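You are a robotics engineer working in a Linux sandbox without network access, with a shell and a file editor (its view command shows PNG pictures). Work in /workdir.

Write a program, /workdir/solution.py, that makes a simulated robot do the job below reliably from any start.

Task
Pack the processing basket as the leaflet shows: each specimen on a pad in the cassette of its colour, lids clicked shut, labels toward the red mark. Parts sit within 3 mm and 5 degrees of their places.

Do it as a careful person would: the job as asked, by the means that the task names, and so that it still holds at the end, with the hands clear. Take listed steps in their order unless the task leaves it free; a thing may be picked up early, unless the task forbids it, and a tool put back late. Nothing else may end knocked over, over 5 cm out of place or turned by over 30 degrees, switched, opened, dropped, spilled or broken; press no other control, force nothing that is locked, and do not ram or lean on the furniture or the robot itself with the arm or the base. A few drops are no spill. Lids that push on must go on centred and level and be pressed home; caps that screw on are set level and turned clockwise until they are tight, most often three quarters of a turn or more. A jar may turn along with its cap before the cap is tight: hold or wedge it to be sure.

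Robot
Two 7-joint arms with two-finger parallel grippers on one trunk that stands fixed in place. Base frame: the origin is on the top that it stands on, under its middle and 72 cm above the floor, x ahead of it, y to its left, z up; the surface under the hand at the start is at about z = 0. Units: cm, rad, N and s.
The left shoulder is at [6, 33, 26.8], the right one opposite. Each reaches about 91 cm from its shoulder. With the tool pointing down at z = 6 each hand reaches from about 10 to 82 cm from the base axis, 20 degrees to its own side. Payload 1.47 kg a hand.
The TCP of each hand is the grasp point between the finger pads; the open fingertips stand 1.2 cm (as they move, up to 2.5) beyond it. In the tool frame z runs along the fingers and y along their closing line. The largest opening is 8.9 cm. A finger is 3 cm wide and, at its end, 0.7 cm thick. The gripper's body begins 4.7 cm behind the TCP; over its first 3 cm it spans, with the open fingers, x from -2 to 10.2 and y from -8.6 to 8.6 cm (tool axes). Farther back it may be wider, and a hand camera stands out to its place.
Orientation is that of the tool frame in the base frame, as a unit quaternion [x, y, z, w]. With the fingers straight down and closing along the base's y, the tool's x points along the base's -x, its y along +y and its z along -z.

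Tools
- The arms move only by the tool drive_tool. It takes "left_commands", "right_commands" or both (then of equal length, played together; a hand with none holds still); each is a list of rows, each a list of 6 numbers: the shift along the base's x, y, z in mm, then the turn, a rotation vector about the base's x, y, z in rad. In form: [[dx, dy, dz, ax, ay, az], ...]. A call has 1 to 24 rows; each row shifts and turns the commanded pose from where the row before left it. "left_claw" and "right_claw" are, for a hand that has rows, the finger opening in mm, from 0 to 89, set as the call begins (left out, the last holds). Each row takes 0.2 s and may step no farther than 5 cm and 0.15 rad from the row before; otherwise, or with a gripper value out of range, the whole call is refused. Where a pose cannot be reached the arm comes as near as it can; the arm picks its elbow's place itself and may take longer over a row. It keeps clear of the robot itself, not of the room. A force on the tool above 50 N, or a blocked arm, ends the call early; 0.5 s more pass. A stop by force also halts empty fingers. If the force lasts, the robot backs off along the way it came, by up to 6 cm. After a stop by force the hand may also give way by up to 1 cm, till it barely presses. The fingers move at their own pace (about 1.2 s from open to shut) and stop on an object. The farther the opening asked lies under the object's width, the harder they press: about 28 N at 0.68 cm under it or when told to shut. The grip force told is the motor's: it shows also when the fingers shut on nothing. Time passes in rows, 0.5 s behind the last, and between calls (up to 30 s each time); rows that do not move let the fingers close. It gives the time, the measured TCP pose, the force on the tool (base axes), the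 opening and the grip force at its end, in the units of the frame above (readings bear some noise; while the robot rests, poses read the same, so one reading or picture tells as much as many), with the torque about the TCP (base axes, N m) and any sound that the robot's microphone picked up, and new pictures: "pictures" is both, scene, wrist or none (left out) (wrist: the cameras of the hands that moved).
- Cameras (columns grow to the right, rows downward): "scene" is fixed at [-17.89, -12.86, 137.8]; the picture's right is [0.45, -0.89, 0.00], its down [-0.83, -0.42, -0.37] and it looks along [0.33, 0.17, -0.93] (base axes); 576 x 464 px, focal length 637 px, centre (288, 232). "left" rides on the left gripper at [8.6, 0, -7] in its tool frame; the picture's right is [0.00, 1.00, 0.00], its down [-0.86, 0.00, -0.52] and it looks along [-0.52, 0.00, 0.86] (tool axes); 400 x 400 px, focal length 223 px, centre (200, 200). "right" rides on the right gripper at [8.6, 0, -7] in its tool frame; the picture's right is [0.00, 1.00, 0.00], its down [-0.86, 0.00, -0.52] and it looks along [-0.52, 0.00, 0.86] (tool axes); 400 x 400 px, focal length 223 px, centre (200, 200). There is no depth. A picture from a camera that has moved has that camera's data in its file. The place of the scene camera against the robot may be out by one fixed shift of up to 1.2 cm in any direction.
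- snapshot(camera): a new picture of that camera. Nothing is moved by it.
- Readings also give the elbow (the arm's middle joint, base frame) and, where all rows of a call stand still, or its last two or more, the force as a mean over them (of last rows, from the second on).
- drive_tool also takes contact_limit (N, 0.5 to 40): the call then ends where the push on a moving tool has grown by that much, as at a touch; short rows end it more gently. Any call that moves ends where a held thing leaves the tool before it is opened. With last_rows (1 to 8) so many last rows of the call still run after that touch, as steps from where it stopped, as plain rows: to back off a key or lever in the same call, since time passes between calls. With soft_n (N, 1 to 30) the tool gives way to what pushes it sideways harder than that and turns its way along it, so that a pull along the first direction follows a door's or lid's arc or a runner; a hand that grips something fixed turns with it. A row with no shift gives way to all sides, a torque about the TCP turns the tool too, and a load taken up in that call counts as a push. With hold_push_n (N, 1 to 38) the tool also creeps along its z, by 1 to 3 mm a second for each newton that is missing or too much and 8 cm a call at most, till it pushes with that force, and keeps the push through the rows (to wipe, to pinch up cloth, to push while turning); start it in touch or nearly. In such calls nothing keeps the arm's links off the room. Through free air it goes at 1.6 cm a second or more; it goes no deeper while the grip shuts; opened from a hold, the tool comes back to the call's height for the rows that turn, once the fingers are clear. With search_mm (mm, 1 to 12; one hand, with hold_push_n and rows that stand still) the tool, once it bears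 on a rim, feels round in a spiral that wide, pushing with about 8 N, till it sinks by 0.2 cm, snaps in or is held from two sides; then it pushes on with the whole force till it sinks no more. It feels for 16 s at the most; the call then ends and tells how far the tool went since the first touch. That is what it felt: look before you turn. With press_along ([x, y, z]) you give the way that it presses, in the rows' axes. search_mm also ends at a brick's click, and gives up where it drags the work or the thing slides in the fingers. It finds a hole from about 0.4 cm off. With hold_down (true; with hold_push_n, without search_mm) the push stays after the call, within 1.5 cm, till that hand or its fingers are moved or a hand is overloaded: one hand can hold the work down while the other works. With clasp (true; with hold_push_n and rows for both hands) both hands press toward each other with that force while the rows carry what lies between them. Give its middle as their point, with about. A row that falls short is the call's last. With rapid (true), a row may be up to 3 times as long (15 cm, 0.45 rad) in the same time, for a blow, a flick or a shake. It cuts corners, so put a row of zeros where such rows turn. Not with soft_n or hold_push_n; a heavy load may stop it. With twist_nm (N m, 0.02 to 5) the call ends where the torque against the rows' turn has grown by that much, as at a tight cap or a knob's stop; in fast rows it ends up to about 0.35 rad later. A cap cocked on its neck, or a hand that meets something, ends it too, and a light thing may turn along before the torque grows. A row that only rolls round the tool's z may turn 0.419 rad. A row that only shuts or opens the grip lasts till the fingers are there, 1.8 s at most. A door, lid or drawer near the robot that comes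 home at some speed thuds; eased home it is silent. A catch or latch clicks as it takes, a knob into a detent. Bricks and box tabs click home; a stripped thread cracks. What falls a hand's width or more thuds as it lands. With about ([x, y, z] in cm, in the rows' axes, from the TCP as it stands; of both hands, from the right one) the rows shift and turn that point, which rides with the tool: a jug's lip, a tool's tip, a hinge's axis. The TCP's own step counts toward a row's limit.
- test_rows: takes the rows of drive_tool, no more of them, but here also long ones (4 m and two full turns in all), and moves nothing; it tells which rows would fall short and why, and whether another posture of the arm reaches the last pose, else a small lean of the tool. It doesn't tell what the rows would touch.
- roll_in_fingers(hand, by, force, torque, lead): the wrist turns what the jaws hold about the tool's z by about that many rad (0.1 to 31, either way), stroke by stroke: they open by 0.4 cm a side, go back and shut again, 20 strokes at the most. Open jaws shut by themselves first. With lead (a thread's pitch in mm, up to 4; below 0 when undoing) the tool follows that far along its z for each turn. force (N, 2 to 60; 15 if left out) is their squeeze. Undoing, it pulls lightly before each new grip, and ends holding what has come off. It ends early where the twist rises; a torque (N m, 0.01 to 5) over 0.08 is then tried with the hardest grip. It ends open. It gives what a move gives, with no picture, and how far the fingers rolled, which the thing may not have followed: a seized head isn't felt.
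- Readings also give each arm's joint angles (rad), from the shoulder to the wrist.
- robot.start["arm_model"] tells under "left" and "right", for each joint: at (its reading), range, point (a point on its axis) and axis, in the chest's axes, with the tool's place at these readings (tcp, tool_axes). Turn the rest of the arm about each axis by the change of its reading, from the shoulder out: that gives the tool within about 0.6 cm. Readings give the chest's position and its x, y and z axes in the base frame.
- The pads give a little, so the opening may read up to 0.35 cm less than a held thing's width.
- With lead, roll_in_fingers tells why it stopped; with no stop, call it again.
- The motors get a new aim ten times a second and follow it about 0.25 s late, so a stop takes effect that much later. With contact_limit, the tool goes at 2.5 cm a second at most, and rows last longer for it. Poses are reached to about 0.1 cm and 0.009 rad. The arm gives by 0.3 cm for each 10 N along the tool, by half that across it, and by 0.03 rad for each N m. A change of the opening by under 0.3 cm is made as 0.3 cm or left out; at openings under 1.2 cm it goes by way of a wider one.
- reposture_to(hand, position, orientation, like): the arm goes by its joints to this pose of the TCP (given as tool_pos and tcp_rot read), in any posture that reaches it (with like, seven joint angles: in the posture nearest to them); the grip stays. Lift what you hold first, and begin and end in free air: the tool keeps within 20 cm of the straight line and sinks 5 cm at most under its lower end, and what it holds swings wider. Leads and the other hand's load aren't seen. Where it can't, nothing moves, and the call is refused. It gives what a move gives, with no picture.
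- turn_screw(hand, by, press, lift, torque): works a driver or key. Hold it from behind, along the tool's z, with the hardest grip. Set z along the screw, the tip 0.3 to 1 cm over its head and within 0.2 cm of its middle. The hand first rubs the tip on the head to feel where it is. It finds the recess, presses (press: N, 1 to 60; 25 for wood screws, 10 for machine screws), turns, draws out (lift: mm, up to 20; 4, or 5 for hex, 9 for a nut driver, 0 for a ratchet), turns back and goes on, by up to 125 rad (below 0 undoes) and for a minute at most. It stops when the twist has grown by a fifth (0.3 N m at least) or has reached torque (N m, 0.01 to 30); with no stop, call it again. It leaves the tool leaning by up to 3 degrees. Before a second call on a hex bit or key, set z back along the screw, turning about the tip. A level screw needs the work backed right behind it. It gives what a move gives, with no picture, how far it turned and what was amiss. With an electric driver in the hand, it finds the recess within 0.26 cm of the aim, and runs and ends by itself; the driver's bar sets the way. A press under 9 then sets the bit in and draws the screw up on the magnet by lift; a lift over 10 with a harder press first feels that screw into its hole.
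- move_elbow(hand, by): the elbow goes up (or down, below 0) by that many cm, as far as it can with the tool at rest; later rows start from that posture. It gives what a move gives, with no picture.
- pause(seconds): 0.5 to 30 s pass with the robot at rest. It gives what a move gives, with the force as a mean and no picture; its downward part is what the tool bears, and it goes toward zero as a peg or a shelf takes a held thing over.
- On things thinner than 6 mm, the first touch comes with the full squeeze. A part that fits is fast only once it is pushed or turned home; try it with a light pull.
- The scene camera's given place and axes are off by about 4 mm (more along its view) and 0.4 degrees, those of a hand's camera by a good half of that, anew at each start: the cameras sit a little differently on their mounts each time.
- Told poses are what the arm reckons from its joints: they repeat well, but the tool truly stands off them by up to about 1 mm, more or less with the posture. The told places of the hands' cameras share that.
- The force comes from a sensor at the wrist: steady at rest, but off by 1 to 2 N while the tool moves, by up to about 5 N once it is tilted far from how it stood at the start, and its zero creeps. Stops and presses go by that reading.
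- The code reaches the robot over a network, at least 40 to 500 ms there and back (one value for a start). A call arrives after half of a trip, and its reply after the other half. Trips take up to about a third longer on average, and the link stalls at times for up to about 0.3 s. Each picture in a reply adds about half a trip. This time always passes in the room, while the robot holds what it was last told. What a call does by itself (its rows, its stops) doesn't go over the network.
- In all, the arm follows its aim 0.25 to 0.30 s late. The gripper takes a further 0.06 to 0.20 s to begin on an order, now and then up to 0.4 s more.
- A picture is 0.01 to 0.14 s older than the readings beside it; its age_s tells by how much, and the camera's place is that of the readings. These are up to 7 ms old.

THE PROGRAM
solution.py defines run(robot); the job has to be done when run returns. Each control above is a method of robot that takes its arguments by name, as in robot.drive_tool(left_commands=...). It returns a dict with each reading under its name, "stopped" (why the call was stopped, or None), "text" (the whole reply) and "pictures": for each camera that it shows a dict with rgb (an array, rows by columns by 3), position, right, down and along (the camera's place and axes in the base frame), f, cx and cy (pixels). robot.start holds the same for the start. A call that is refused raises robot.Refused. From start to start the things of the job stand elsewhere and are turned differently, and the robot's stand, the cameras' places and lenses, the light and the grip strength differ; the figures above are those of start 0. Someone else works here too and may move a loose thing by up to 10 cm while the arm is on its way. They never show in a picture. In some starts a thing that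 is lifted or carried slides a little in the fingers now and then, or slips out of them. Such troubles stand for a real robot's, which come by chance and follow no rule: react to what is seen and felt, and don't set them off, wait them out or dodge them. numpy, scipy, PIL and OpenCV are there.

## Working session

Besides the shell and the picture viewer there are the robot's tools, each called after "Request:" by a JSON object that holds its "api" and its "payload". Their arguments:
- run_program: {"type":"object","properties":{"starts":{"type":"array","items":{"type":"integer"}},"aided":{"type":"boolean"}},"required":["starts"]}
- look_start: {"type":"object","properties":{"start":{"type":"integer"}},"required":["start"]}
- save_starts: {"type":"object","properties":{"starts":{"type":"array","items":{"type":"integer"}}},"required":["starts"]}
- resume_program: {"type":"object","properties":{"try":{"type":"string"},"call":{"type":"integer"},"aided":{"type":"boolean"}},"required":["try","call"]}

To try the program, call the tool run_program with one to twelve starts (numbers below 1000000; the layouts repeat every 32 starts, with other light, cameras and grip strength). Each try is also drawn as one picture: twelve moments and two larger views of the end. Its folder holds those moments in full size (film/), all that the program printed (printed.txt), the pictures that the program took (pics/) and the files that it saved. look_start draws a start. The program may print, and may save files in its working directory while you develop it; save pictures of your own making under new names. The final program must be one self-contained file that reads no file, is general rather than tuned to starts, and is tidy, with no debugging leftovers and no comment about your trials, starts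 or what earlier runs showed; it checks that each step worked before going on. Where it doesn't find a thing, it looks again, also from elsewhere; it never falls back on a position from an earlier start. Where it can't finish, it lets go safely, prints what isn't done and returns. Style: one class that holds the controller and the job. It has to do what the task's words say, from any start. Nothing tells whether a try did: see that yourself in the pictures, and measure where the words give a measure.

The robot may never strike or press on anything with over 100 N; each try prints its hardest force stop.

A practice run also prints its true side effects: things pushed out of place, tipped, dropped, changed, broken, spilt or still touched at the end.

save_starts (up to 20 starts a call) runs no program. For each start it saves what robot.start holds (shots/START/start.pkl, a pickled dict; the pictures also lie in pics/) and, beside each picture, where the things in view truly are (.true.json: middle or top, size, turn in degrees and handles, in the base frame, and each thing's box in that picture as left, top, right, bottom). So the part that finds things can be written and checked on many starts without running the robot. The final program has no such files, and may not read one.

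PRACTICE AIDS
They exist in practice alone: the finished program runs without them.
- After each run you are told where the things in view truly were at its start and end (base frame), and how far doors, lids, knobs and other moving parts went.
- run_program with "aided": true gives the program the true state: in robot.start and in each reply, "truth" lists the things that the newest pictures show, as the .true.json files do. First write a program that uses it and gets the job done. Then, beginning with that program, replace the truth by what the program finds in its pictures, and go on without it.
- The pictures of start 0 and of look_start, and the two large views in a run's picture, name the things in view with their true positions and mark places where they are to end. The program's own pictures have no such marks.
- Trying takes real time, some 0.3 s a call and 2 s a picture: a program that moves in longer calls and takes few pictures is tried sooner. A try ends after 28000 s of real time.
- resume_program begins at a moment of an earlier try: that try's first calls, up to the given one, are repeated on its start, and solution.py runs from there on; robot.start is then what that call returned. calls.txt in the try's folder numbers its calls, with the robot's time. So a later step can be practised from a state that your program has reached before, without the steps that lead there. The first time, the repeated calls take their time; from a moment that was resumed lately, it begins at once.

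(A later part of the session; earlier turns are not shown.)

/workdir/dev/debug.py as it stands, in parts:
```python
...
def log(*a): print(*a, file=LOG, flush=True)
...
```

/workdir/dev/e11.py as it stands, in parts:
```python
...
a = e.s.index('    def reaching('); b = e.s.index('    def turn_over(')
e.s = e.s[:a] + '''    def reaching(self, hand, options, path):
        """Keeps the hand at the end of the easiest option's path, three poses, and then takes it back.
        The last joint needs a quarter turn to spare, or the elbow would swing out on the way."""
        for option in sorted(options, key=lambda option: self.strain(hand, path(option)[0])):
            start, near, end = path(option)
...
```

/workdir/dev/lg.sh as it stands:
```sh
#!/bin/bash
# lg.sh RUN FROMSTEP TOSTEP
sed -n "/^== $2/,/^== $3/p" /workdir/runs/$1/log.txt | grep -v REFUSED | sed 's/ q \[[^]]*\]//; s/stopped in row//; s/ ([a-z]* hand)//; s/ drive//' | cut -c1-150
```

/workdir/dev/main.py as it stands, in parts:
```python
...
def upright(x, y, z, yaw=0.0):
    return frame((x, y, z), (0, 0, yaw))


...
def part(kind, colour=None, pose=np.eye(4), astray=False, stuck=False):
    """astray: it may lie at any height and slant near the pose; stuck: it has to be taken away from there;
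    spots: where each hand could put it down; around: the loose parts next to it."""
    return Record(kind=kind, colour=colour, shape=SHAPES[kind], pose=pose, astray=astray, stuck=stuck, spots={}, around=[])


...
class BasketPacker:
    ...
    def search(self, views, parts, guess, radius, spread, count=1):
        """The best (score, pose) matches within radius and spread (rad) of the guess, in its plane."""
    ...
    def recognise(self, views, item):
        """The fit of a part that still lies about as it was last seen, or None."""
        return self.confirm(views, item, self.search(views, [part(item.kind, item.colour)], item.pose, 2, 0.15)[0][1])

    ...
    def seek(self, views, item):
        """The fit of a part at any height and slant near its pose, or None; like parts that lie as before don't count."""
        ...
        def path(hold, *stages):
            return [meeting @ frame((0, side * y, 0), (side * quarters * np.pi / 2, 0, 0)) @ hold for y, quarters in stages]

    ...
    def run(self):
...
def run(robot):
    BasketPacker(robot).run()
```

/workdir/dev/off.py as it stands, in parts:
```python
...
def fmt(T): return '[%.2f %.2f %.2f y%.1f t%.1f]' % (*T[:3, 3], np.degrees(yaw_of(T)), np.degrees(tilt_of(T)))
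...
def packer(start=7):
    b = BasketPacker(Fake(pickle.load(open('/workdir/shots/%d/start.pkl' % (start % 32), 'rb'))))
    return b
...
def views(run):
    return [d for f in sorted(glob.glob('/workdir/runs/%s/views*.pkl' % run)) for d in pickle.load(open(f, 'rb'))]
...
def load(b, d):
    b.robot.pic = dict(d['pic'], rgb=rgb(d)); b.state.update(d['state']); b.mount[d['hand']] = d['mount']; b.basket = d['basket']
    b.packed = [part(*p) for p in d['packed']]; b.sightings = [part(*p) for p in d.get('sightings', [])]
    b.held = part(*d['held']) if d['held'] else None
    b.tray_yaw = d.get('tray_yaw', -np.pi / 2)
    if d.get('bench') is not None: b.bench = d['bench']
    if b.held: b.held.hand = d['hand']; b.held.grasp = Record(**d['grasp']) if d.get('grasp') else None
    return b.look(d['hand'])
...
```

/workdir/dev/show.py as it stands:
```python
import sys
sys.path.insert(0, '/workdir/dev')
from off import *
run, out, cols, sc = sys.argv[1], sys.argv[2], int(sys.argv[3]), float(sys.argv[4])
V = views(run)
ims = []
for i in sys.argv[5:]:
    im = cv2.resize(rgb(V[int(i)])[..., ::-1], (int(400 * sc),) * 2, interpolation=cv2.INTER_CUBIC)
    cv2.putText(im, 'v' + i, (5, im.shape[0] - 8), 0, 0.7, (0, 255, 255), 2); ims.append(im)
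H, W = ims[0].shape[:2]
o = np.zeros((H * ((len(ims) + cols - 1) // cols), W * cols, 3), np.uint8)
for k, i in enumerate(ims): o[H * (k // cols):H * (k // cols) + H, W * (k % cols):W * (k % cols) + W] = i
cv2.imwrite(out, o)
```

Request:
{"api": "run_program", "payload": {"starts": [89,76,72,73,83,90,65,69,70,74,75,78], "aided": true}}

```text
start 89: the program ran to its end; ended at 817 s after 467 calls; force stops 0; side effects: none; picture: runs/027_start89/film.png
truly, at the start (base frame, cm): processing basket middle [50.2, 21.3, 3.9], turned -113.0 degrees; upper tier middle [77.4, 3.7, 1.7], turned -167.0 degrees; large cassette middle [89.1, 17.1, 1.3], turned -167.0 degrees; biopsy pad middle [33.3, 14.2, 1.3], turned -169.0 degrees; inked specimen middle [19.0, 3.5, 1.3], turned -169.0 degrees; large cassette middle [67.8, 22.7, 1.3], turned -167.0 degrees; biopsy pad middle [25.4, 12.7, 1.3], turned -169.0 degrees; inked specimen middle [34.7, 6.5, 1.3], turned -169.0 degrees; large cassette middle [86.3, 27.0, 1.3], turned -167.0 degrees; inked specimen middle [11.1, 2.1, 1.3], turned -169.0 degrees; large cassette middle [77.0, 24.8, 1.3], turned -167.0 degrees; inked specimen middle [26.8, 5.0, 1.3], turned -169.0 degrees; basket cover middle [75.0, 13.7, 1.8], turned -167.0 degrees; cassette lid middle [36.2, -1.7, 1.4], turned -169.0 degrees; cassette lid middle [28.3, -3.1, 1.4], turned -169.0 degrees; cassette lid middle [20.5, -4.6, 1.4], turned -169.0 degrees
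truly, at the end (base frame, cm): processing basket middle [50.2, 21.3, 3.9], turned -113.0 degrees; upper tier middle [50.2, 21.3, 5.2], turned -113.0 degrees; biopsy pad middle [25.4, 12.7, 1.3], turned -169.0 degrees; large cassette middle [86.3, 27.0, 1.3], turned -167.0 degrees; inked specimen middle [11.1, 2.1, 1.3], turned -169.0 degrees; large cassette middle [77.0, 24.8, 1.3], turned -167.0 degrees; biopsy pad middle [9.7, 9.7, 1.3], turned -169.0 degrees; inked specimen middle [26.8, 5.0, 1.3], turned -169.0 degrees; basket cover middle [75.0, 13.7, 1.8], turned -167.0 degrees; cassette lid middle [20.5, -4.6, 1.4], turned -169.0 degrees; cassette lid middle [12.6, -6.1, 1.4], turned -169.0 degrees; basket leaflet middle [65.9, -18.5, 13.3], turned -170.0 degrees; specimen tray middle [23.0, 3.8, 0.6], turned -169.0 degrees
Stopped, as no cassette was found that could be taken. Not packed: blue cassette, orange cassette, teal pad, teal pad, blue specimen, orange specimen, lid, lid, cover
worst true: [('7:lid', [0.06, -0.08, 0.1, 0.0, 0.0]), ('4:pad', [-0.12, -0.05, 0.03, 0.0, 0.0])]
calls 464 refused 3 views 104 real 1614

start 76: the program ran to its end; ended at 962 s after 612 calls; force stops 0; side effects: none; picture: runs/027_start76/film.png
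truly, at the start (base frame, cm): processing basket middle [23.8, -5.5, 3.9], turned 8.0 degrees; upper tier middle [45.3, 16.9, 1.7], turned -91.0 degrees; large cassette middle [40.4, 33.5, 1.3], turned 89.0 degrees; biopsy pad middle [23.7, -26.9, 1.3], turned -91.0 degrees; inked specimen middle [31.1, -43.0, 1.3], turned -91.0 degrees; large cassette middle [24.5, 12.3, 1.3], turned -91.0 degrees; biopsy pad middle [23.5, -34.8, 1.3], turned -91.0 degrees; inked specimen middle [31.5, -27.0, 1.3], turned -91.0 degrees; large cassette middle [30.3, 33.6, 1.3], turned 86.0 degrees; biopsy pad middle [23.3, -42.8, 1.3], turned -91.0 degrees; inked specimen middle [30.9, -51.0, 1.3], turned -91.0 degrees; large cassette middle [24.7, 21.8, 1.3], turned -91.0 degrees; biopsy pad middle [23.1, -50.8, 1.3], turned -91.0 degrees; inked specimen middle [31.3, -35.0, 1.3], turned -91.0 degrees; basket cover middle [35.0, 17.1, 1.8], turned -91.0 degrees; cassette lid middle [39.8, -27.2, 1.4], turned -91.0 degrees
truly, at the end (base frame, cm): processing basket middle [23.8, -5.5, 3.9], turned 8.0 degrees; upper tier middle [23.9, -5.5, 5.2], turned 8.0 degrees; basket cover middle [23.9, -5.6, 7.9], turned 8.0 degrees; specimen tray middle [31.7, -39.0, 0.6], turned -91.0 degrees; cassette tray middle [35.0, 21.6, 0.5], turned -91.0 degrees
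The basket is packed.
worst true: [('17:lid', [0.13, -0.03, 0.2, -0.0, 0.0]), ('16:lid', [0.04, -0.08, 0.2, -0.0, 0.0])]
calls 611 refused 1 views 115 real 2081

start 72: the program ran to its end; ended at 1021 s after 686 calls; force stops 0; side effects: none; picture: runs/027_start72/film.png
truly, at the start (base frame, cm): processing basket middle [32.6, 2.0, 3.9], turned 142.0 degrees; upper tier middle [44.6, 24.9, 1.7], turned -91.0 degrees; large cassette middle [34.4, 39.5, 1.3], turned -91.0 degrees; biopsy pad middle [23.2, -17.0, 1.3], turned -91.0 degrees; inked specimen middle [30.7, -33.1, 1.3], turned -91.0 degrees; large cassette middle [23.8, 20.1, 1.3], turned -91.0 degrees; biopsy pad middle [23.0, -25.0, 1.3], turned -91.0 degrees; inked specimen middle [31.0, -17.1, 1.3], turned -91.0 degrees; large cassette middle [24.0, 39.1, 1.3], turned -91.0 degrees; biopsy pad middle [22.9, -33.0, 1.3], turned -91.0 degrees; inked specimen middle [30.6, -41.1, 1.3], turned -91.0 degrees; large cassette middle [24.9, 28.6, 1.3], turned -180.0 degrees; biopsy pad middle [22.8, -41.0, 1.3], turned -91.0 degrees; inked specimen middle [30.8, -25.1, 1.3], turned -91.0 degrees; basket cover middle [34.3, 25.0, 1.8], turned -91.0 degrees; cassette lid middle [39.3, -17.3, 1.4], turned -91.0 degrees
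truly, at the end (base frame, cm): processing basket middle [32.6, 2.0, 3.9], turned 142.0 degrees; upper tier middle [32.6, 2.0, 5.2], turned 142.0 degrees; basket cover middle [32.6, 2.0, 7.9], turned 143.0 degrees; cassette tray middle [34.2, 29.5, 0.5], turned -91.0 degrees; specimen tray middle [31.3, -29.1, 0.6], turned -91.0 degrees; towel middle [16.8, -72.4, 0.1], its own corners [[-3.5, -56.3, 0.1], [-4.2, -86.5, 0.2], [36.1, -87.9, 0.1], [36.8, -57.8, 0.1]], 100% lying open
The basket is packed.
['13:pad left the fingers']
worst true: [('13:pad', [0.11, -0.03, 0.03, 1.0, 180.0]), ('14:specimen', [0.06, 0.13, 0.08, 0.0, 0.0])]
calls 686 refused 0 views 117 real 2176

start 73: the program ran to its end; ended at 1152 s after 687 calls; force stops 0; side effects: none; picture: runs/027_start73/film.png
truly, at the start (base frame, cm): processing basket middle [18.8, -5.0, 3.9], turned 75.0 degrees; upper tier middle [47.2, 12.7, 1.7], turned -101.0 degrees; large cassette middle [45.9, 28.2, 1.3], turned -1.0 degrees; biopsy pad middle [19.0, -24.9, 1.3], turned -102.0 degrees; inked specimen middle [23.3, -42.1, 1.3], turned -102.0 degrees; large cassette middle [25.9, 11.6, 1.3], turned -101.0 degrees; biopsy pad middle [17.3, -32.7, 1.3], turned -102.0 degrees; inked specimen middle [26.6, -26.5, 1.3], turned -102.0 degrees; large cassette middle [29.4, 30.3, 1.3], turned -101.0 degrees; biopsy pad middle [15.7, -40.5, 1.3], turned -102.0 degrees; inked specimen middle [21.6, -50.0, 1.3], turned -102.0 degrees; large cassette middle [27.7, 20.9, 1.3], turned -101.0 degrees; biopsy pad middle [14.0, -48.4, 1.3], turned -102.0 degrees; inked specimen middle [25.0, -34.3, 1.3], turned -102.0 degrees; basket cover middle [37.1, 14.6, 1.8], turned -101.0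 degrees; cassette lid middle [34.7, -28.2, 1.4], turned -102.0 degrees
truly, at the end (base frame, cm): processing basket middle [18.8, -5.0, 3.9], turned 75.0 degrees; upper tier middle [18.8, -4.9, 5.2], turned -105.0 degrees; basket cover middle [18.8, -4.9, 7.9], turned 75.0 degrees; specimen tray middle [24.6, -38.3, 0.6], turned -102.0 degrees; cassette tray middle [37.8, 19.0, 0.5], turned -101.0 degrees; basket leaflet middle [59.2, -22.3, 13.3], turned -99.0 degrees
The basket is packed.
worst true: [('17:lid', [0.18, -0.02, 0.2, 0.0, 0.0]), ('16:lid', [0.09, 0.03, 0.2, 0.0, 0.0])]
calls 686 refused 1 views 119 real 2446

start 83: the program ran to its end; ended at 964 s after 671 calls; force stops 0; side effects: none; picture: runs/027_start83/film.png
truly, at the start (base frame, cm): processing basket middle [28.9, -5.7, 3.9], turned 20.0 degrees; upper tier middle [46.1, 19.2, 1.7], turned -92.0 degrees; large cassette middle [36.3, 34.1, 1.3], turned -92.0 degrees; biopsy pad middle [22.6, -21.6, 1.3], turned -91.0 degrees; inked specimen middle [30.2, -37.7, 1.3], turned -91.0 degrees; large cassette middle [25.2, 15.0, 1.3], turned -92.0 degrees; biopsy pad middle [22.5, -29.6, 1.3], turned -91.0 degrees; inked specimen middle [30.4, -21.7, 1.3], turned -91.0 degrees; large cassette middle [26.0, 34.0, 1.3], turned -92.0 degrees; biopsy pad middle [22.4, -37.6, 1.3], turned -91.0 degrees; inked specimen middle [30.1, -45.7, 1.3], turned -91.0 degrees; large cassette middle [25.6, 24.5, 1.3], turned -92.0 degrees; biopsy pad middle [22.3, -45.6, 1.3], turned -91.0 degrees; inked specimen middle [30.3, -29.7, 1.3], turned -91.0 degrees; basket cover middle [35.8, 19.6, 1.8], turned -92.0 degrees; cassette lid middle [38.7, -21.8, 1.4], turned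 -91.0 degrees
truly, at the end (base frame, cm): processing basket middle [28.9, -5.7, 3.9], turned 20.0 degrees; upper tier middle [29.0, -5.7, 5.2], turned -161.0 degrees; basket cover middle [29.0, -5.6, 7.9], turned -161.0 degrees; specimen tray middle [30.8, -33.7, 0.6], turned -91.0 degrees; cassette tray middle [35.9, 24.1, 0.5], turned -92.0 degrees
The basket is packed.
['9:tier left the fingers']
worst true: [('14:specimen', [0.13, -0.16, 0.08, 0.0, 0.0]), ('16:lid', [0.07, -0.03, 0.2, -1.0, 0.0])]
calls 669 refused 2 views 120 real 2049

start 90: the program ran to its end; ended at 867 s after 599 calls; force stops 0; side effects: none; picture: runs/027_start90/film.png
truly, at the start (base frame, cm): processing basket middle [32.3, 5.3, 3.9], turned -175.0 degrees; upper tier middle [43.1, 28.2, 1.7], turned -83.0 degrees; large cassette middle [31.0, 41.3, 1.3], turned -83.0 degrees; biopsy pad middle [26.9, -15.2, 1.3], turned -81.0 degrees; inked specimen middle [37.1, -29.8, 1.3], turned -81.0 degrees; large cassette middle [23.2, 20.7, 1.3], turned -83.0 degrees; biopsy pad middle [28.1, -23.1, 1.3], turned -81.0 degrees; inked specimen middle [34.6, -14.0, 1.3], turned -81.0 degrees; large cassette middle [20.8, 39.6, 1.3], turned -83.0 degrees; biopsy pad middle [29.4, -31.0, 1.3], turned -81.0 degrees; inked specimen middle [38.3, -37.7, 1.3], turned -81.0 degrees; large cassette middle [22.0, 30.1, 1.3], turned -83.0 degrees; biopsy pad middle [30.6, -38.9, 1.3], turned -81.0 degrees; inked specimen middle [35.8, -21.9, 1.3], turned -81.0 degrees; basket cover middle [32.9, 27.0, 1.8], turned -83.0 degrees; cassette lid middle [42.8, -12.7, 1.4], turned -81.0 degrees
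truly, at the end (base frame, cm): processing basket middle [29.6, -3.2, 3.9], turned -172.0 degrees; upper tier middle [29.7, -3.2, 5.2], turned -172.0 degrees; basket cover middle [29.6, -3.2, 7.9], turned -172.0 degrees; cassette tray middle [32.2, 31.4, 0.5], turned -83.0 degrees; specimen tray middle [36.9, -25.7, 0.6], turned -81.0 degrees; towel middle [28.2, -71.9, 0.1], its own corners [[5.9, -58.7, 0.1], [9.4, -88.7, 0.2], [49.5, -84.5, 0.1], [46.0, -54.6, 0.1]], 100% lying open
The basket is packed.
worst true: [('17:lid', [-0.06, 0.09, 0.2, 0.0, 0.0]), ('9:tier', [-0.01, -0.1, -0.1, 0.0, 0.0])]
calls 599 refused 0 views 114 real 1819

start 65: the program ran to its end; ended at 1003 s after 679 calls; force stops 0; side effects: none; picture: runs/027_start65/film.png
truly, at the start (base frame, cm): processing basket middle [23.9, 2.1, 3.9], turned -30.0 degrees; upper tier middle [43.6, 28.7, 1.7], turned -84.0 degrees; large cassette middle [31.6, 42.0, 1.3], turned -84.0 degrees; biopsy pad middle [26.7, -15.4, 1.3], turned -84.0 degrees; inked specimen middle [36.3, -30.5, 1.3], turned -84.0 degrees; large cassette middle [23.6, 21.5, 1.3], turned -84.0 degrees; biopsy pad middle [27.6, -23.4, 1.3], turned -84.0 degrees; inked specimen middle [34.5, -14.6, 1.3], turned -84.0 degrees; large cassette middle [21.5, 40.3, 1.3], turned -84.0 degrees; biopsy pad middle [28.5, -31.3, 1.3], turned -84.0 degrees; inked specimen middle [37.2, -38.4, 1.3], turned -84.0 degrees; large cassette middle [22.5, 30.9, 1.3], turned -84.0 degrees; biopsy pad middle [29.4, -39.3, 1.3], turned -84.0 degrees; inked specimen middle [35.4, -22.5, 1.3], turned -84.0 degrees; basket cover middle [33.4, 27.6, 1.8], turned -84.0 degrees; cassette lid middle [42.7, -13.6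, 1.4], turned -84.0 degrees
truly, at the end (base frame, cm): processing basket middle [23.7, 0.8, 3.9], turned -28.0 degrees; upper tier middle [23.8, 0.9, 5.2], turned -28.0 degrees; basket cover middle [23.8, 0.9, 7.9], turned -28.0 degrees; cassette tray middle [32.8, 32.0, 0.5], turned -84.0 degrees; specimen tray middle [36.3, -26.4, 0.6], turned -84.0 degrees; towel middle [27.3, -71.2, 0.1], its own corners [[5.2, -57.8, 0.1], [8.3, -87.7, 0.2], [48.5, -84.1, 0.1], [45.4, -54.1, 0.1]], 100% lying open
The basket is packed.
worst true: [('12:pad', [0.19, 0.1, 0.03, 1.0, 0.0]), ('15:specimen', [0.13, 0.13, 0.08, 0.0, 0.0])]
calls 677 refused 2 views 116 real 2199

start 69: the program ran to its end; ended at 1224 s after 755 calls; force stops 0; side effects: none; picture: runs/027_start69/film.png
truly, at the start (base frame, cm): processing basket middle [28.6, 10.7, 3.9], turned -106.0 degrees; upper tier middle [40.5, 35.1, 1.7], turned -88.0 degrees; large cassette middle [29.5, 49.1, 1.3], turned -88.0 degrees; biopsy pad middle [22.4, -7.5, 1.3], turned -86.0 degrees; inked specimen middle [31.2, -23.0, 1.3], turned -86.0 degrees; large cassette middle [20.0, 29.2, 1.3], turned -88.0 degrees; biopsy pad middle [22.9, -15.5, 1.3], turned -86.0 degrees; inked specimen middle [30.1, -7.0, 1.3], turned -86.0 degrees; large cassette middle [19.3, 48.2, 1.3], turned -88.0 degrees; biopsy pad middle [23.4, -23.5, 1.3], turned -86.0 degrees; inked specimen middle [31.7, -31.0, 1.3], turned -86.0 degrees; large cassette middle [19.7, 38.7, 1.3], turned -88.0 degrees; biopsy pad middle [23.9, -31.5, 1.3], turned -86.0 degrees; inked specimen middle [30.7, -15.0, 1.3], turned -86.0 degrees; basket cover middle [30.2, 34.6, 1.8], turned -88.0 degrees; cassette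 lid middle [38.4, -6.5, 1.4], turned -86.0 degrees
truly, at the end (base frame, cm): processing basket middle [28.6, 10.8, 3.9], turned -106.0 degrees; upper tier middle [28.6, 10.8, 5.2], turned -106.0 degrees; basket cover middle [28.6, 10.7, 7.9], turned -106.0 degrees; cassette tray middle [29.9, 39.1, 0.5], turned -88.0 degrees; towel middle [20.3, -63.3, 0.1], its own corners [[-1.1, -48.8, 0.1], [0.5, -78.9, 0.2], [40.8, -77.1, 0.1], [39.1, -47.0, 0.1]], 100% lying open; specimen tray middle [31.4, -19.0, 0.6], turned -86.0 degrees
The basket is packed.
['3:pad left the fingers', '4:pad left the fingers', '7:lid left the fingers', '7:lid of the lid']
worst true: [('3:pad', [-0.15, 0.01, 0.03, 1.0, 180.0]), ('4:pad', [-0.12, -0.03, 0.03, 0.0, 180.0])]
calls 748 refused 7 views 129 real 2546

start 70: the program ran to its end; ended at 910 s after 614 calls; force stops 0; side effects: none; picture: runs/027_start70/film.png
truly, at the start (base frame, cm): processing basket middle [32.3, -2.3, 3.9], turned -156.0 degrees; upper tier middle [47.2, 20.1, 1.7], turned -96.0 degrees; large cassette middle [41.7, 35.5, 1.3], turned 164.0 degrees; biopsy pad middle [21.3, -19.5, 1.3], turned -96.0 degrees; inked specimen middle [27.4, -36.2, 1.3], turned -96.0 degrees; large cassette middle [25.0, 16.4, 1.3], turned 83.0 degrees; biopsy pad middle [20.5, -27.4, 1.3], turned -96.0 degrees; inked specimen middle [29.1, -20.3, 1.3], turned -96.0 degrees; large cassette middle [28.1, 36.1, 1.3], turned -96.0 degrees; biopsy pad middle [19.7, -35.4, 1.3], turned -96.0 degrees; inked specimen middle [26.6, -44.2, 1.3], turned -96.0 degrees; large cassette middle [27.1, 26.7, 1.3], turned -96.0 degrees; inked specimen middle [28.3, -28.2, 1.3], turned -96.0 degrees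; basket cover middle [37.0, 21.1, 1.8], turned -96.0 degrees; cassette lid middle [37.3, -21.1, 1.4], turned -96.0 degrees; cassette lid middle [36.5, -29.1, 1.4], turned -96.0 degrees
truly, at the end (base frame, cm): processing basket middle [32.3, -2.3, 3.9], turned -156.0 degrees; upper tier middle [32.3, -2.4, 5.2], turned -155.0 degrees; basket cover middle [32.3, -2.4, 7.9], turned -155.0 degrees; specimen tray middle [28.4, -32.3, 0.6], turned -96.0 degrees; cassette tray middle [37.3, 25.6, 0.5], turned -96.0 degrees
The basket is packed.
worst true: [('17:lid', [-0.02, 0.16, 0.2, 1.0, 0.0]), ('15:specimen', [-0.15, 0.11, 0.08, 0.0, 0.0])]
calls 614 refused 0 views 115 real 1951

start 74: the program ran to its end; ended at 1015 s after 657 calls; force stops 0; side effects: none; picture: runs/027_start74/film.png
truly, at the start (base frame, cm): processing basket middle [29.3, 0.5, 3.9], turned 133.0 degrees; upper tier middle [43.6, 23.3, 1.7], turned -91.0 degrees; large cassette middle [33.4, 38.0, 1.3], turned -91.0 degrees; biopsy pad middle [21.2, -18.1, 1.3], turned -90.0 degrees; inked specimen middle [29.0, -34.1, 1.3], turned -90.0 degrees; large cassette middle [22.9, 18.7, 1.3], turned -91.0 degrees; biopsy pad middle [21.2, -26.1, 1.3], turned -90.0 degrees; inked specimen middle [29.0, -18.1, 1.3], turned -90.0 degrees; large cassette middle [23.1, 37.7, 1.3], turned -91.0 degrees; biopsy pad middle [21.2, -34.1, 1.3], turned -90.0 degrees; inked specimen middle [28.9, -42.1, 1.3], turned -90.0 degrees; large cassette middle [23.0, 28.2, 1.3], turned -91.0 degrees; biopsy pad middle [21.1, -42.1, 1.3], turned -90.0 degrees; inked specimen middle [29.0, -26.1, 1.3], turned -90.0 degrees; basket cover middle [33.3, 23.5, 1.8], turned -91.0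 degrees; cassette lid middle [37.3, -18.1, 1.4], turned -90.0 degrees
truly, at the end (base frame, cm): processing basket middle [29.3, 0.5, 3.9], turned 133.0 degrees; upper tier middle [29.4, 0.5, 5.2], turned 133.0 degrees; basket cover middle [29.4, 0.5, 7.9], turned 133.0 degrees; specimen tray middle [29.5, -30.1, 0.6], turned -90.0 degrees; cassette tray middle [33.3, 28.0, 0.5], turned -91.0 degrees; towel middle [14.8, -73.7, 0.1], its own corners [[-5.4, -57.6, 0.1], [-6.1, -87.7, 0.2], [34.2, -89.2, 0.1], [34.9, -59.1, 0.1]], 100% lying open
The basket is packed.
worst true: [('7:lid', [-0.1, 0.12, 0.1, 0.0, 0.0]), ('3:pad', [-0.17, 0.05, 0.03, 0.0, 0.0])]
calls 656 refused 1 views 115 real 2165

start 75: the program ran to its end; ended at 828 s after 596 calls; force stops 0; side effects: none; picture: runs/027_start75/film.png
truly, at the start (base frame, cm): processing basket middle [21.8, 6.6, 3.9], turned 76.0 degrees; upper tier middle [45.6, 30.5, 1.7], turned -92.0 degrees; large cassette middle [35.8, 45.4, 1.3], turned -92.0 degrees; biopsy pad middle [21.7, -10.9, 1.3], turned -92.0 degrees; inked specimen middle [28.9, -27.1, 1.3], turned -92.0 degrees; large cassette middle [25.1, 24.7, 1.3], turned -96.0 degrees; biopsy pad middle [21.4, -18.9, 1.3], turned -92.0 degrees; inked specimen middle [29.5, -11.1, 1.3], turned -92.0 degrees; large cassette middle [25.5, 45.3, 1.3], turned -92.0 degrees; biopsy pad middle [21.1, -26.8, 1.3], turned -92.0 degrees; inked specimen middle [28.6, -35.1, 1.3], turned -92.0 degrees; large cassette middle [25.1, 35.8, 1.3], turned -92.0 degrees; biopsy pad middle [20.8, -34.8, 1.3], turned -92.0 degrees; inked specimen middle [29.2, -19.1, 1.3], turned -92.0 degrees; basket cover middle [35.3, 30.9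, 1.8], turned -92.0 degrees; cassette lid middle [37.8, -11.4, 1.4], turned -92.0 degrees
truly, at the end (base frame, cm): processing basket middle [21.8, 6.6, 3.9], turned 76.0 degrees; upper tier middle [45.6, 30.5, 1.7], turned -92.0 degrees; large cassette middle [20.8, 2.6, 2.7], turned 76.0 degrees; biopsy pad middle [36.8, 12.7, 0.2], turned 88.0 degrees; inked specimen middle [28.9, -27.1, 1.3], turned -92.0 degrees; large cassette middle [22.8, 10.6, 2.7], turned 76.0 degrees; biopsy pad middle [21.4, -18.9, 1.3], turned -92.0 degrees; inked specimen middle [29.5, -11.1, 1.3], turned -92.0 degrees; large cassette middle [25.5, 45.3, 1.3], turned -92.0 degrees; biopsy pad middle [20.2, 2.7, 2.3], turned -104.0 degrees; inked specimen middle [28.6, -35.1, 1.3], turned -92.0 degrees; large cassette middle [25.1, 35.8, 1.3], turned -92.0 degrees; biopsy pad middle [20.8, -34.8, 1.3], turned -92.0 degrees; inked specimen middle [29.2, -19.1, 1.3], turned -92.0 degrees; basket cover middle [35.3, 30.9, 1.8], turned -92.0 degrees; cassette lid middle [37.8, -11.4, 1.4], turned -92.0 degrees
Stopped, as the pad left the fingers. Not packed: teal pad, teal pad, yellow specimen, green specimen, lid, lid, tier, blue cassette, orange cassette, teal pad, teal pad, blue specimen, orange specimen, lid, lid, cover
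['3:pad left the fingers', '3:pad left the fingers', '3:pad was not found', '3:pad left the fingers', '3:pad was not found', '3:pad was not found', '3:pad left the fingers', '3:pad was not found', '3:pad left the fingers', '3:pad left the fingers']
worst true: [('2:cassette', [0.02, -0.0, 0.05, 0.0, 0.0]), ('1:cassette', [-0.02, 0.0, 0.05, 0.0, 0.0])]
calls 596 refused 0 views 185 real 1913

start 78: the program ran to its end; ended at 947 s after 624 calls; force stops 0; side effects: none; picture: runs/027_start78/film.png
truly, at the start (base frame, cm): processing basket middle [33.7, 3.0, 3.9], turned 24.0 degrees; upper tier middle [50.2, 26.8, 1.7], turned -98.0 degrees; large cassette middle [41.8, 42.6, 1.3], turned -98.0 degrees; biopsy pad middle [24.3, -11.9, 1.3], turned -100.0 degrees; inked specimen middle [29.1, -29.0, 1.3], turned -100.0 degrees; large cassette middle [29.0, 24.7, 1.3], turned -98.0 degrees; biopsy pad middle [22.9, -19.8, 1.3], turned -100.0 degrees; inked specimen middle [32.0, -13.3, 1.3], turned -100.0 degrees; large cassette middle [31.6, 43.5, 1.3], turned -98.0 degrees; biopsy pad middle [21.4, -27.6, 1.3], turned -100.0 degrees; inked specimen middle [27.6, -36.9, 1.3], turned -100.0 degrees; biopsy pad middle [20.0, -35.5, 1.3], turned -100.0 degrees; inked specimen middle [30.5, -21.2, 1.3], turned -100.0 degrees; basket cover middle [40.0, 28.2, 1.8], turned -98.0 degrees; cassette lid middle [40.2, -14.8, 1.4], turned -100.0 degrees; cassette lid middle [38.7, -22.7, 1.4], turned -100.0 degrees
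truly, at the end (base frame, cm): processing basket middle [33.7, 3.0, 3.9], turned 25.0 degrees; upper tier middle [33.7, 3.0, 5.2], turned -156.0 degrees; basket cover middle [33.6, 3.0, 7.9], turned -156.0 degrees; cassette tray middle [40.5, 32.7, 0.5], turned -98.0 degrees; specimen tray middle [30.3, -25.2, 0.6], turned -100.0 degrees; towel middle [10.0, -66.1, 0.1], its own corners [[-8.2, -47.6, 0.1], [-12.5, -77.5, 0.2], [27.3, -83.7, 0.1], [31.7, -53.9, 0.1]], 100% lying open
The basket is packed.
worst true: [('14:specimen', [0.14, 0.09, 0.08, 0.0, 0.0]), ('8:lid', [-0.14, 0.04, 0.1, -1.0, 0.0])]
calls 624 refused 0 views 113 real 2047
```

```bash
cd /workdir; dev/lg.sh 027_start89 10:cassette 11:cass | head -30; echo; dev/lg.sh 027_start75 3:pad 4:pad | grep -v both | head -36
```

```text
== 10:cassette blue #370 t=604.9 real=1232
  v68 detect cassette blue 30 ['[85.50 26.70 0.40 y-169.2 t0.0]']
*   v69 spots 10:cassette left 8 ['[50.73 42.19 0.00 y-124.2 t0.0]'] 18s
  #375 left t 624.1 [46.15, 20.59, 23.97] F [0.1, 0.2, 0.3] w 8.21 0.0   
*   hover #378 10:cassette left (1, 1) cost 6.5 [80.41 25.73 14.75 y10.8 t20.1] [ 0.1  0.8  0.   1.2 -0.2  0.8 -2.7] 38s
  v70 detect cassette blue 13 ['[85.50 26.70 0.40 y-169.2 t0.0]']
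*   v70 inspect 10:cassette False [85.50 26.70 0.40 y-169.2 t0.0] err [-0.8  -0.3  -0.05] yaw -2.2 tilt 0 (3/45)
*   v70 examine 10:cassette [85.50 26.70 0.40 y-169.2 t0.0] -> False  err [-0.8  -0.3  -0.05] yaw -2.2 tilt 0 0s
*   make_room #379 10:cassette False
  v71 detect cassette blue 30 ['[85.89 26.99 0.40 y-163.2 t0.0]']
*   v72 spots 10:cassette left 8 ['[50.72 42.19 0.00 y-124.2 t0.0]'] 15s
*   hover #386 10:cassette left (1, 1) cost 6.5 [80.93 25.50 14.75 y16.8 t20.1] [ 0.1  0.9  0.   1.1 -0.2  0.9 -2.6] 31s
  v73 detect cassette blue 13 ['[85.54 26.72 0.40 y-169.2 t0.0]']
*   v73 inspect 10:cassette False [85.89 26.99 0.40 y-163.2 t0.0] err [-0.41 -0.01 -0.05] yaw 3.8 tilt 0 (9/45)
*   v73 examine 10:cassette [85.89 26.99 0.40 y-163.2 t0.0] -> False  err [-0.41 -0.01 -0.05] yaw 3.8 tilt 0 0s
*   make_room #387 10:cassette False
  v74 detect cassette blue 30 []
  v75 detect cassette blue 30 ['[84.54 26.53 0.40 y-151.2 t0.0]']
*   v76 spots 10:cassette left 8 ['[50.71 42.24 0.00 y-124.2 t0.0]'] 18s
*   hover #396 10:cassette left (1, 1) cost 6.5 [80.00 24.04 14.75 y28.8 t20.1] [ 0.2  0.9 -0.   1.1 -0.2  0.9 -2.3] 37s
  v77 detect cassette blue 13 ['[85.53 26.72 0.40 y-169.2 t0.0]']
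*   v77 inspect 10:cassette False [84.54 26.53 0.40 y-151.2 t0.0] err [-1.76 -0.47 -0.05] yaw 15.8 tilt 0 (8/45)
*   v77 examine 10:cassette [84.54 26.53 0.40 y-151.2 t0.0] -> False  err [-1.76 -0.47 -0.05] yaw 15.8 tilt 0 0s
*   make_room #397 10:cassette False
  v78 detect cassette blue 30 []
  v79 detect cassette blue 30 []
  v80 detect cassette blue 30 []
  v81 detect cassette blue 30 []
  v82 detect cassette blue 30 ['[85.51 26.76 0.40 y-169.2 t0.0]']
*   v83 spots 10:cassette left 8 ['[50.68 42.21 0.00 y-124.2 t0.0]'] 15s

== 3:pad teal #79 t=118.8 real=231
  v22 detect pad teal 30 ['[21.09 -27.03 1.10 y-93.8 t0.0]', '[21.55 -11.02 1.10 y-93.8 t0.0]', '[20.77 -35.02 1.10 y-93.8 t0.0]', '[21.42 -19.03 1.10
  #83 right t 126.9 [37.99, -19.76, 27.94] F [0.0, 0.0, 0.1] w 5.39 0.0   
  hover #90 3:pad right (0, 0) cost 0.0 [21.09 -27.03 13.00 y176.2 t0.0] [-0.1 -0.4  0.4  2.7 -2.9 -0.8 -3. ] 25s
  v23 inspect 3:pad True [21.04 -26.86 1.10 y-92.1 t0.0] err [-0.06 -0.06  0.  ] yaw -0.1 tilt 0 (44/44)
  #97 right t 152.6 [21.03, -26.84, 3.58] F [-0.1, 0.0, 0.4] w 4.4 15.9   
  v25 hold 3:pad [-0.06 0.00 0.07 y-0.2 t0.3] err [-0.09  0.   -0.02] yaw 0.5 tilt 0 (29/29)
  v25 basket True [21.71 6.59 0.03 y76.6 t0.1] err [-0.08 -0.   -0.02] yaw 0.6 tilt 0 (155/155)
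  #107 right t 163.4 [20.12, 2.71, 13.04] F [-0.2, -0.1, -0.4] w 3.72 0.0   1: the held thing left the tool 
* SETBACK #107 v26 3:pad the pad left the fingers
  v26 detect pad teal 9.7 ['[21.44 -18.68 1.10 y-91.9 t0.0]', '[21.70 -10.88 1.10 y-91.9 t0.0]']
  v26 detect specimen yellow 8.9 []
  v26 detect specimen green 8.9 ['[29.49 -11.14 0.90 y-91.9 t0.0]']
  v26 detect lid None 10.1 []
  v26 detect tier None 16.4 []
  v26 detect cassette blue 10.75 []
  v26 detect cassette orange 10.75 []
  v26 detect specimen blue 8.9 []
  v26 detect specimen orange 8.9 []
  v26 detect cover None 16.4 []
  around [] 0s
*   v27 examine 3:pad [20.06 2.73 10.48 y-103.4 t0.2] -> [21.70 -10.88 1.10 y-92.0 t0.0]  err [-0.    0.02  0.  ] yaw -0.0 tilt 0 29s
  #117 right t 182.7 [17.73, -1.11, 16.01] F [0.2, 0.0, -0.1] w 5.42 0.1   
  hover #119 3:pad right (0, 0) cost 0.0 [21.70 -10.88 13.00 y178.0 t0.0] [ 0.9 -0.6  0.   2.9  0.   0.9  1. ] 8s
  #125 right t 193.6 [21.63, -10.88, 3.61] F [-0.1, -0.1, 0.1] w 4.4 17.5   
  v30 hold 3:pad [0.04 0.01 0.09 y-0.2 t0.1] err [-0.01  0.04 -0.03] yaw 0.6 tilt 0 (28/28)
  v30 basket False [21.71 6.59 0.03 y76.6 t0.1] err [-0.08 -0.   -0.02] yaw 0.6 tilt 0 (95/155)
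  v31 basket False [21.71 6.59 0.03 y76.6 t0.1] err [-0.08 -0.   -0.02] yaw 0.6 tilt 0 (107/167)
  v32 basket False [21.71 6.59 0.03 y76.6 t0.1] err [-0.08 -0.   -0.02] yaw 0.6 tilt 0 (83/140)
  v33 basket False [21.71 6.59 0.03 y76.6 t0.1] err [-0.08 -0.   -0.02] yaw 0.6 tilt 0 (95/142)
  v34 basket True [21.77 6.52 0.04 y76.5 t0.0] err [-0.03 -0.08 -0.01] yaw 0.5 tilt 0 (44/48)
  v35 hold 3:pad [0.02 0.02 0.13 y-0.2 t0.2] err [-0.04 -0.05 -0.08] yaw 0.6 tilt 0 (28/28)
  v35 basket False [21.77 6.52 0.04 y76.5 t0.0] err [-0.03 -0.08 -0.01] yaw 0.5 tilt 0 (95/155)
  v36 basket False [21.77 6.52 0.04 y76.5 t0.0] err [-0.03 -0.08 -0.01] yaw 0.5 tilt 0 (107/167)
  v37 basket False [21.77 6.52 0.04 y76.5 t0.0] err [-0.03 -0.08 -0.01] yaw 0.5 tilt 0 (80/137)
  v38 basket False [21.77 6.52 0.04 y76.5 t0.0] err [-0.03 -0.08 -0.01] yaw 0.5 tilt 0 (94/141)
```

```bash
cd /workdir && python3 dev/show.py 027_start75 /tmp/a.png 3 1.1 26 27 30; python3 dev/show.py 027_start89 /tmp/b.png 3 1.1 68 70 77; python3 -c "
import cv2,numpy as np
cv2.imwrite('/tmp/a.png',np.vstack([cv2.imread('/tmp/a.png'),cv2.imread('/tmp/b.png')]))"
```

```text
(no output)
```

View /tmp/a.png

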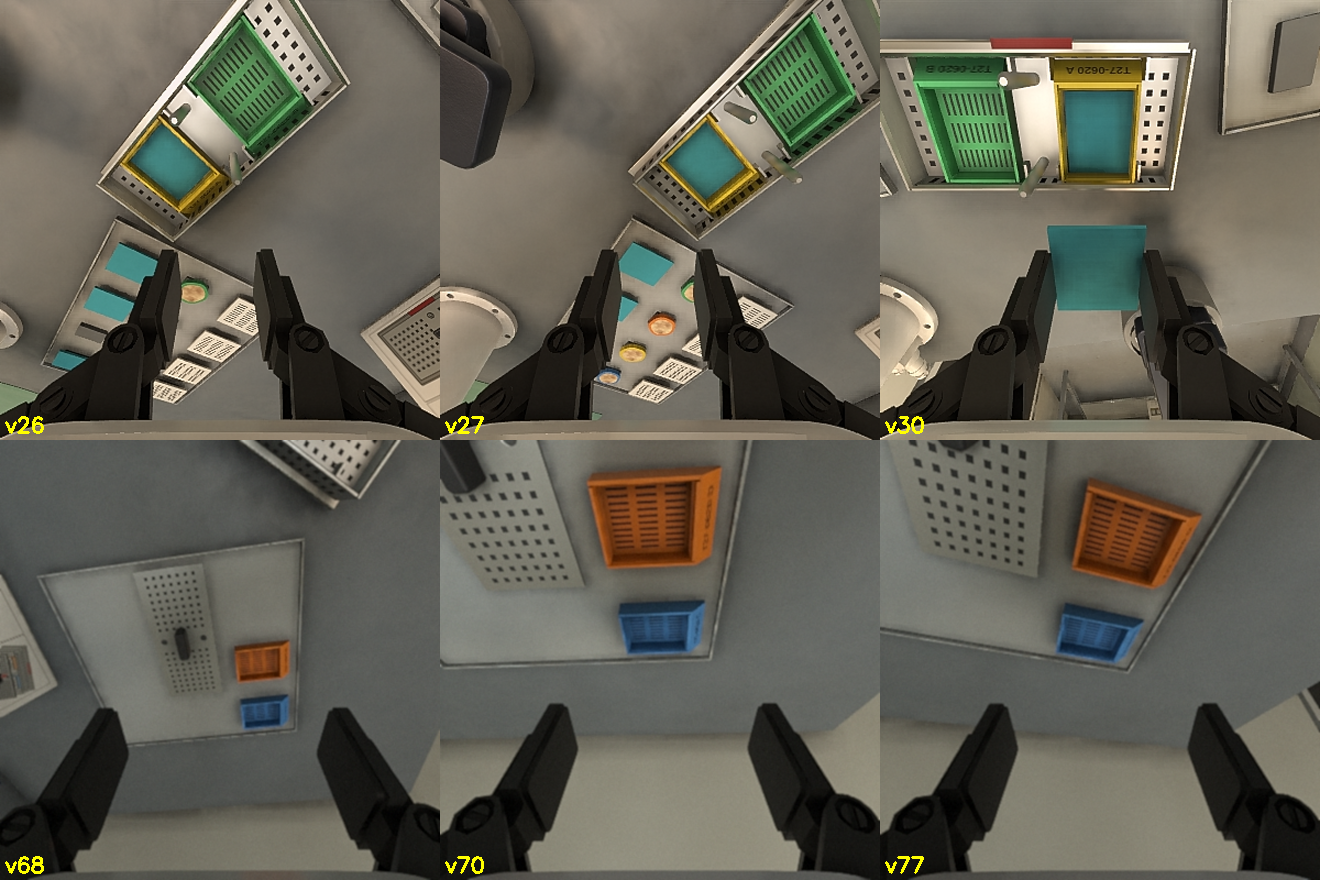

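```bash
cd /workdir && cat > dev/shares.py <<'E'
import re,sys,glob,collections
rows=collections.defaultdict(list)
for f in sorted(sum((glob.glob('/workdir/runs/%s*/log.txt'%p) for p in sys.argv[1:]),[])):
    step='0:start'; run=f.split('/')[-2]
    if run in('027_start75',): continue
    for l in open(f):
        if l.startswith('=='): step=l.split()[1]
        m=re.search(r'v(\d+) (inspect|both|hold|basket|seat) .*\((\d+)/(\d+)\)',l)
        if m and int(m[4])>0 and not (run=='027_start89' and step[:2]=='10'): rows[m[2],step.split(':')[1]].append((round(int(m[3])/max(12,int(m[4])),2),m[3],run.replace('_start','/'),step.split(':')[0],'v'+m[1]))
for k in sorted(rows):
    r=sorted(rows[k]); print(k,len(r),'med',r[len(r)//2][0],'minN',min(int(x[1]) for x in r),' | '.join(' '.join(map(str,x)) for x in r[:4]))
E
python3 dev/shares.py 019 020 027; cat > /tmp/n.py <<'E'
import sys; sys.path.insert(0,'/workdir/dev')
from off import *
V=views('027_start75'); b=packer(75)
vs=[load(b,V[26]),load(b,V[27])]
for p in b.sightings:
    f=b.recognise(vs,p); print(p.kind,fmt(p.pose), f and (fmt(f.pose),f.count,f.probes))
oc=b.lock
def lock(*a,**k):
    f=oc(*a,**k); print('  lock',fmt(a[2]),fmt(f.pose),f.count,f.probes); return f
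b.lock=lock
it=part('pad','teal',upright(20.06,2.73,10),True); print(fmt(b.seek(vs,it).pose))
E
python3 /tmp/n.py
```

```text
('basket', 'cassette') 195 med 1.0 minN 81 0.88 81 019/7 11 v92 | 0.92 86 019/25 11 v107 | 0.94 85 027/74 11 v76 | 0.95 164 019/25 11 v105
('basket', 'cover') 22 med 1.0 minN 101 0.94 102 027/90 18 v111 | 0.95 119 027/83 18 v117 | 0.99 110 027/69 18 v126 | 1.0 101 027/74 18 v112
('basket', 'lid') 199 med 1.0 minN 36 0.89 90 019/12 8 v61 | 0.91 92 019/12 8 v59 | 0.93 94 027/89 8 v56 | 0.93 94 027/89 8 v58
('basket', 'pad') 188 med 1.0 minN 37 0.96 95 020/2 13 v81 | 0.98 150 019/25 12 v110 | 0.98 152 020/2 3 v25 | 0.99 150 020/17 12 v81
('basket', 'specimen') 198 med 1.0 minN 35 1.0 35 019/3 14 v105 | 1.0 36 027/76 14 v90 | 1.0 37 019/21 14 v90 | 1.0 37 019/3 15 v109
('basket', 'start') 202 med 1.0 minN 130 0.79 169 027/90 0 v2 | 0.99 184 019/7 0 v2 | 1.0 130 019/12 0 v3 | 1.0 137 019/7 0 v3
('basket', 'tier') 24 med 1.0 minN 67 0.77 67 027/69 9 v76 | 0.92 73 020/2 9 v59 | 0.95 73 027/78 9 v60 | 0.96 67 027/89 9 v65
('both', 'cassette') 113 med 1.0 minN 50 0.5 50 027/74 11 v70 | 0.7 63 019/4 1 v12 | 0.99 99 019/7 2 v19 | 0.99 99 027/70 10 v67
('both', 'cover') 24 med 1.0 minN 199 0.57 199 019/21 18 v113 | 0.93 324 027/72 18 v113 | 1.0 346 019/22 18 v120 | 1.0 346 019/7 18 v130
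('both', 'lid') 176 med 1.0 minN 3 0.25 3 019/12 17 v123 | 0.42 50 019/12 7 v50 | 0.43 52 019/12 7 v50 | 0.45 54 027/69 7 v60
('both', 'pad') 169 med 1.0 minN 4 0.33 4 027/69 4 v38 | 0.37 44 027/69 4 v38 | 0.39 47 027/69 4 v38 | 0.5 60 027/69 4 v38
('both', 'specimen') 97 med 1.0 minN 47 0.9 47 027/70 14 v89 | 0.94 49 027/69 14 v103 | 0.96 50 019/17 14 v122 | 0.96 50 019/7 14 v105
('both', 'tier') 43 med 1.0 minN 187 0.61 191 027/83 9 v63 | 0.63 189 027/83 9 v63 | 0.7 187 027/83 9 v63 | 0.72 189 027/83 9 v63
('hold', 'cassette') 194 med 1.0 minN 22 0.44 22 019/7 2 v21 | 0.52 26 019/21 10 v69 | 0.62 31 019/22 1 v14 | 1.0 40 019/12 10 v74
('hold', 'cover') 44 med 1.0 minN 120 1.0 120 019/12 18 v136 | 1.0 120 019/17 18 v153 | 1.0 120 019/21 18 v117 | 1.0 120 019/21 18 v118
('hold', 'lid') 208 med 1.0 minN 60 1.0 60 019/12 16 v117 | 1.0 60 019/12 16 v118 | 1.0 60 019/12 17 v127 | 1.0 60 019/12 17 v128
('hold', 'pad') 188 med 1.0 minN 15 0.5 17 019/12 3 v26 | 0.56 15 020/12 12 v108 | 0.74 20 020/12 3 v51 | 0.75 21 027/90 4 v32
('hold', 'specimen') 188 med 1.0 minN 14 0.7 14 027/72 14 v93 | 0.7 14 027/78 14 v89 | 0.7 14 027/90 6 v44 | 0.75 15 019/17 14 v124
('hold', 'tier') 48 med 1.0 minN 206 1.0 206 019/12 9 v67 | 1.0 206 019/12 9 v68 | 1.0 206 019/17 9 v79 | 1.0 206 019/17 9 v80
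('inspect', 'cassette') 124 med 0.6 minN 12 0.29 12 019/25 10 v86 | 0.33 20 019/25 1 v12 | 0.35 21 027/89 1 v12 | 0.37 22 020/4 2 v17
('inspect', 'cover') 24 med 1.0 minN 163 1.0 163 019/21 18 v114 | 1.0 197 019/21 18 v112 | 1.0 197 019/21 18 v115 | 1.0 197 019/22 18 v119
('inspect', 'lid') 103 med 1.0 minN 60 1.0 60 019/12 16 v115 | 1.0 60 019/12 17 v120 | 1.0 60 019/12 7 v47 | 1.0 60 019/12 8 v57
('inspect', 'pad') 111 med 1.0 minN 43 0.98 43 027/69 3 v30 | 1.0 44 019/12 12 v83 | 1.0 44 019/12 12 v85 | 1.0 44 019/12 12 v93
('inspect', 'specimen') 96 med 1.0 minN 25 0.96 25 019/17 14 v121 | 0.96 25 027/70 14 v88 | 1.0 26 019/12 14 v104 | 1.0 26 019/12 15 v110
('inspect', 'tier') 26 med 1.0 minN 192 1.0 192 019/25 9 v76 | 1.0 200 027/89 9 v61 | 1.0 212 019/12 9 v65 | 1.0 212 019/17 9 v77
('seat', 'cassette') 98 med 1.0 minN 40 0.67 40 019/7 1 v15 | 0.78 47 019/25 10 v93 | 0.88 53 019/25 10 v101 | 0.9 54 019/25 11 v107
('seat', 'cover') 22 med 1.0 minN 154 1.0 154 019/21 18 v119 | 1.0 158 019/17 18 v155 | 1.0 158 019/3 18 v130 | 1.0 158 019/7 18 v133
('seat', 'lid') 93 med 1.0 minN 60 1.0 60 019/12 16 v119 | 1.0 60 019/12 17 v129 | 1.0 60 019/12 7 v56 | 1.0 60 019/12 8 v61
('seat', 'pad') 94 med 1.0 minN 19 0.7 19 020/2 3 v27 | 0.71 24 019/25 3 v31 | 0.74 25 027/69 13 v100 | 0.79 27 027/78 3 v27
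('seat', 'specimen') 104 med 1.0 minN 25 0.96 25 020/2 15 v95 | 1.0 26 019/12 14 v108 | 1.0 26 019/12 15 v114 | 1.0 26 019/12 5 v39
('seat', 'tier') 24 med 1.0 minN 207 1.0 207 020/12 9 v92 | 1.0 207 020/17 9 v66 | 1.0 207 020/4 9 v76 | 1.0 207 027/69 9 v78
basket [39.97 24.87 -0.28 y-2.3 t0.6] None
basket [45.81 30.48 -0.52 y87.8 t0.1] None
pad [21.55 -11.02 1.10 y-93.8 t0.0] ('[21.70 -10.91 1.10 y-91.9 t2.8]', np.int64(65), 65)
pad [20.77 -35.02 1.10 y-93.8 t0.0] None
pad [21.42 -19.03 1.10 y-93.8 t0.0] ('[21.42 -18.99 1.15 y-92.6 t2.1]', np.int64(21), 21)
  lock [21.76 -10.83 1.10 y-93.8 t0.0] [21.70 -10.91 1.10 y-91.9 t2.8] 65 65
  lock [20.21 2.49 1.80 y-103.9 t0.0] [20.10 2.69 2.16 y-103.7 t1.4] 66 66
  lock [20.35 2.25 1.00 y-103.9 t0.0] [20.35 2.25 1.00 y-103.9 t0.0] 0 0
  lock [20.06 2.73 2.60 y-103.9 t0.0] [20.10 2.70 2.16 y-103.7 t1.4] 63 63
  lock [20.37 2.08 0.20 y-97.9 t0.0] [20.37 2.08 0.20 y-97.9 t0.0] 0 0
  lock [19.91 2.97 3.40 y-103.9 t0.0] [20.10 2.70 2.17 y-103.7 t1.3] 66 66
  lock [19.77 3.21 4.20 y-103.9 t0.0] [20.10 2.70 2.17 y-103.7 t1.4] 63 63
  lock [19.62 3.46 5.00 y-103.9 t0.0] [19.90 3.08 3.88 y-104.2 t3.6] 58 88
  lock [20.76 -7.75 4.20 y-103.9 t0.0] [21.70 -10.89 1.12 y-91.9 t3.1] 66 66
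[20.10 2.69 2.16 y-103.7 t1.4]
```

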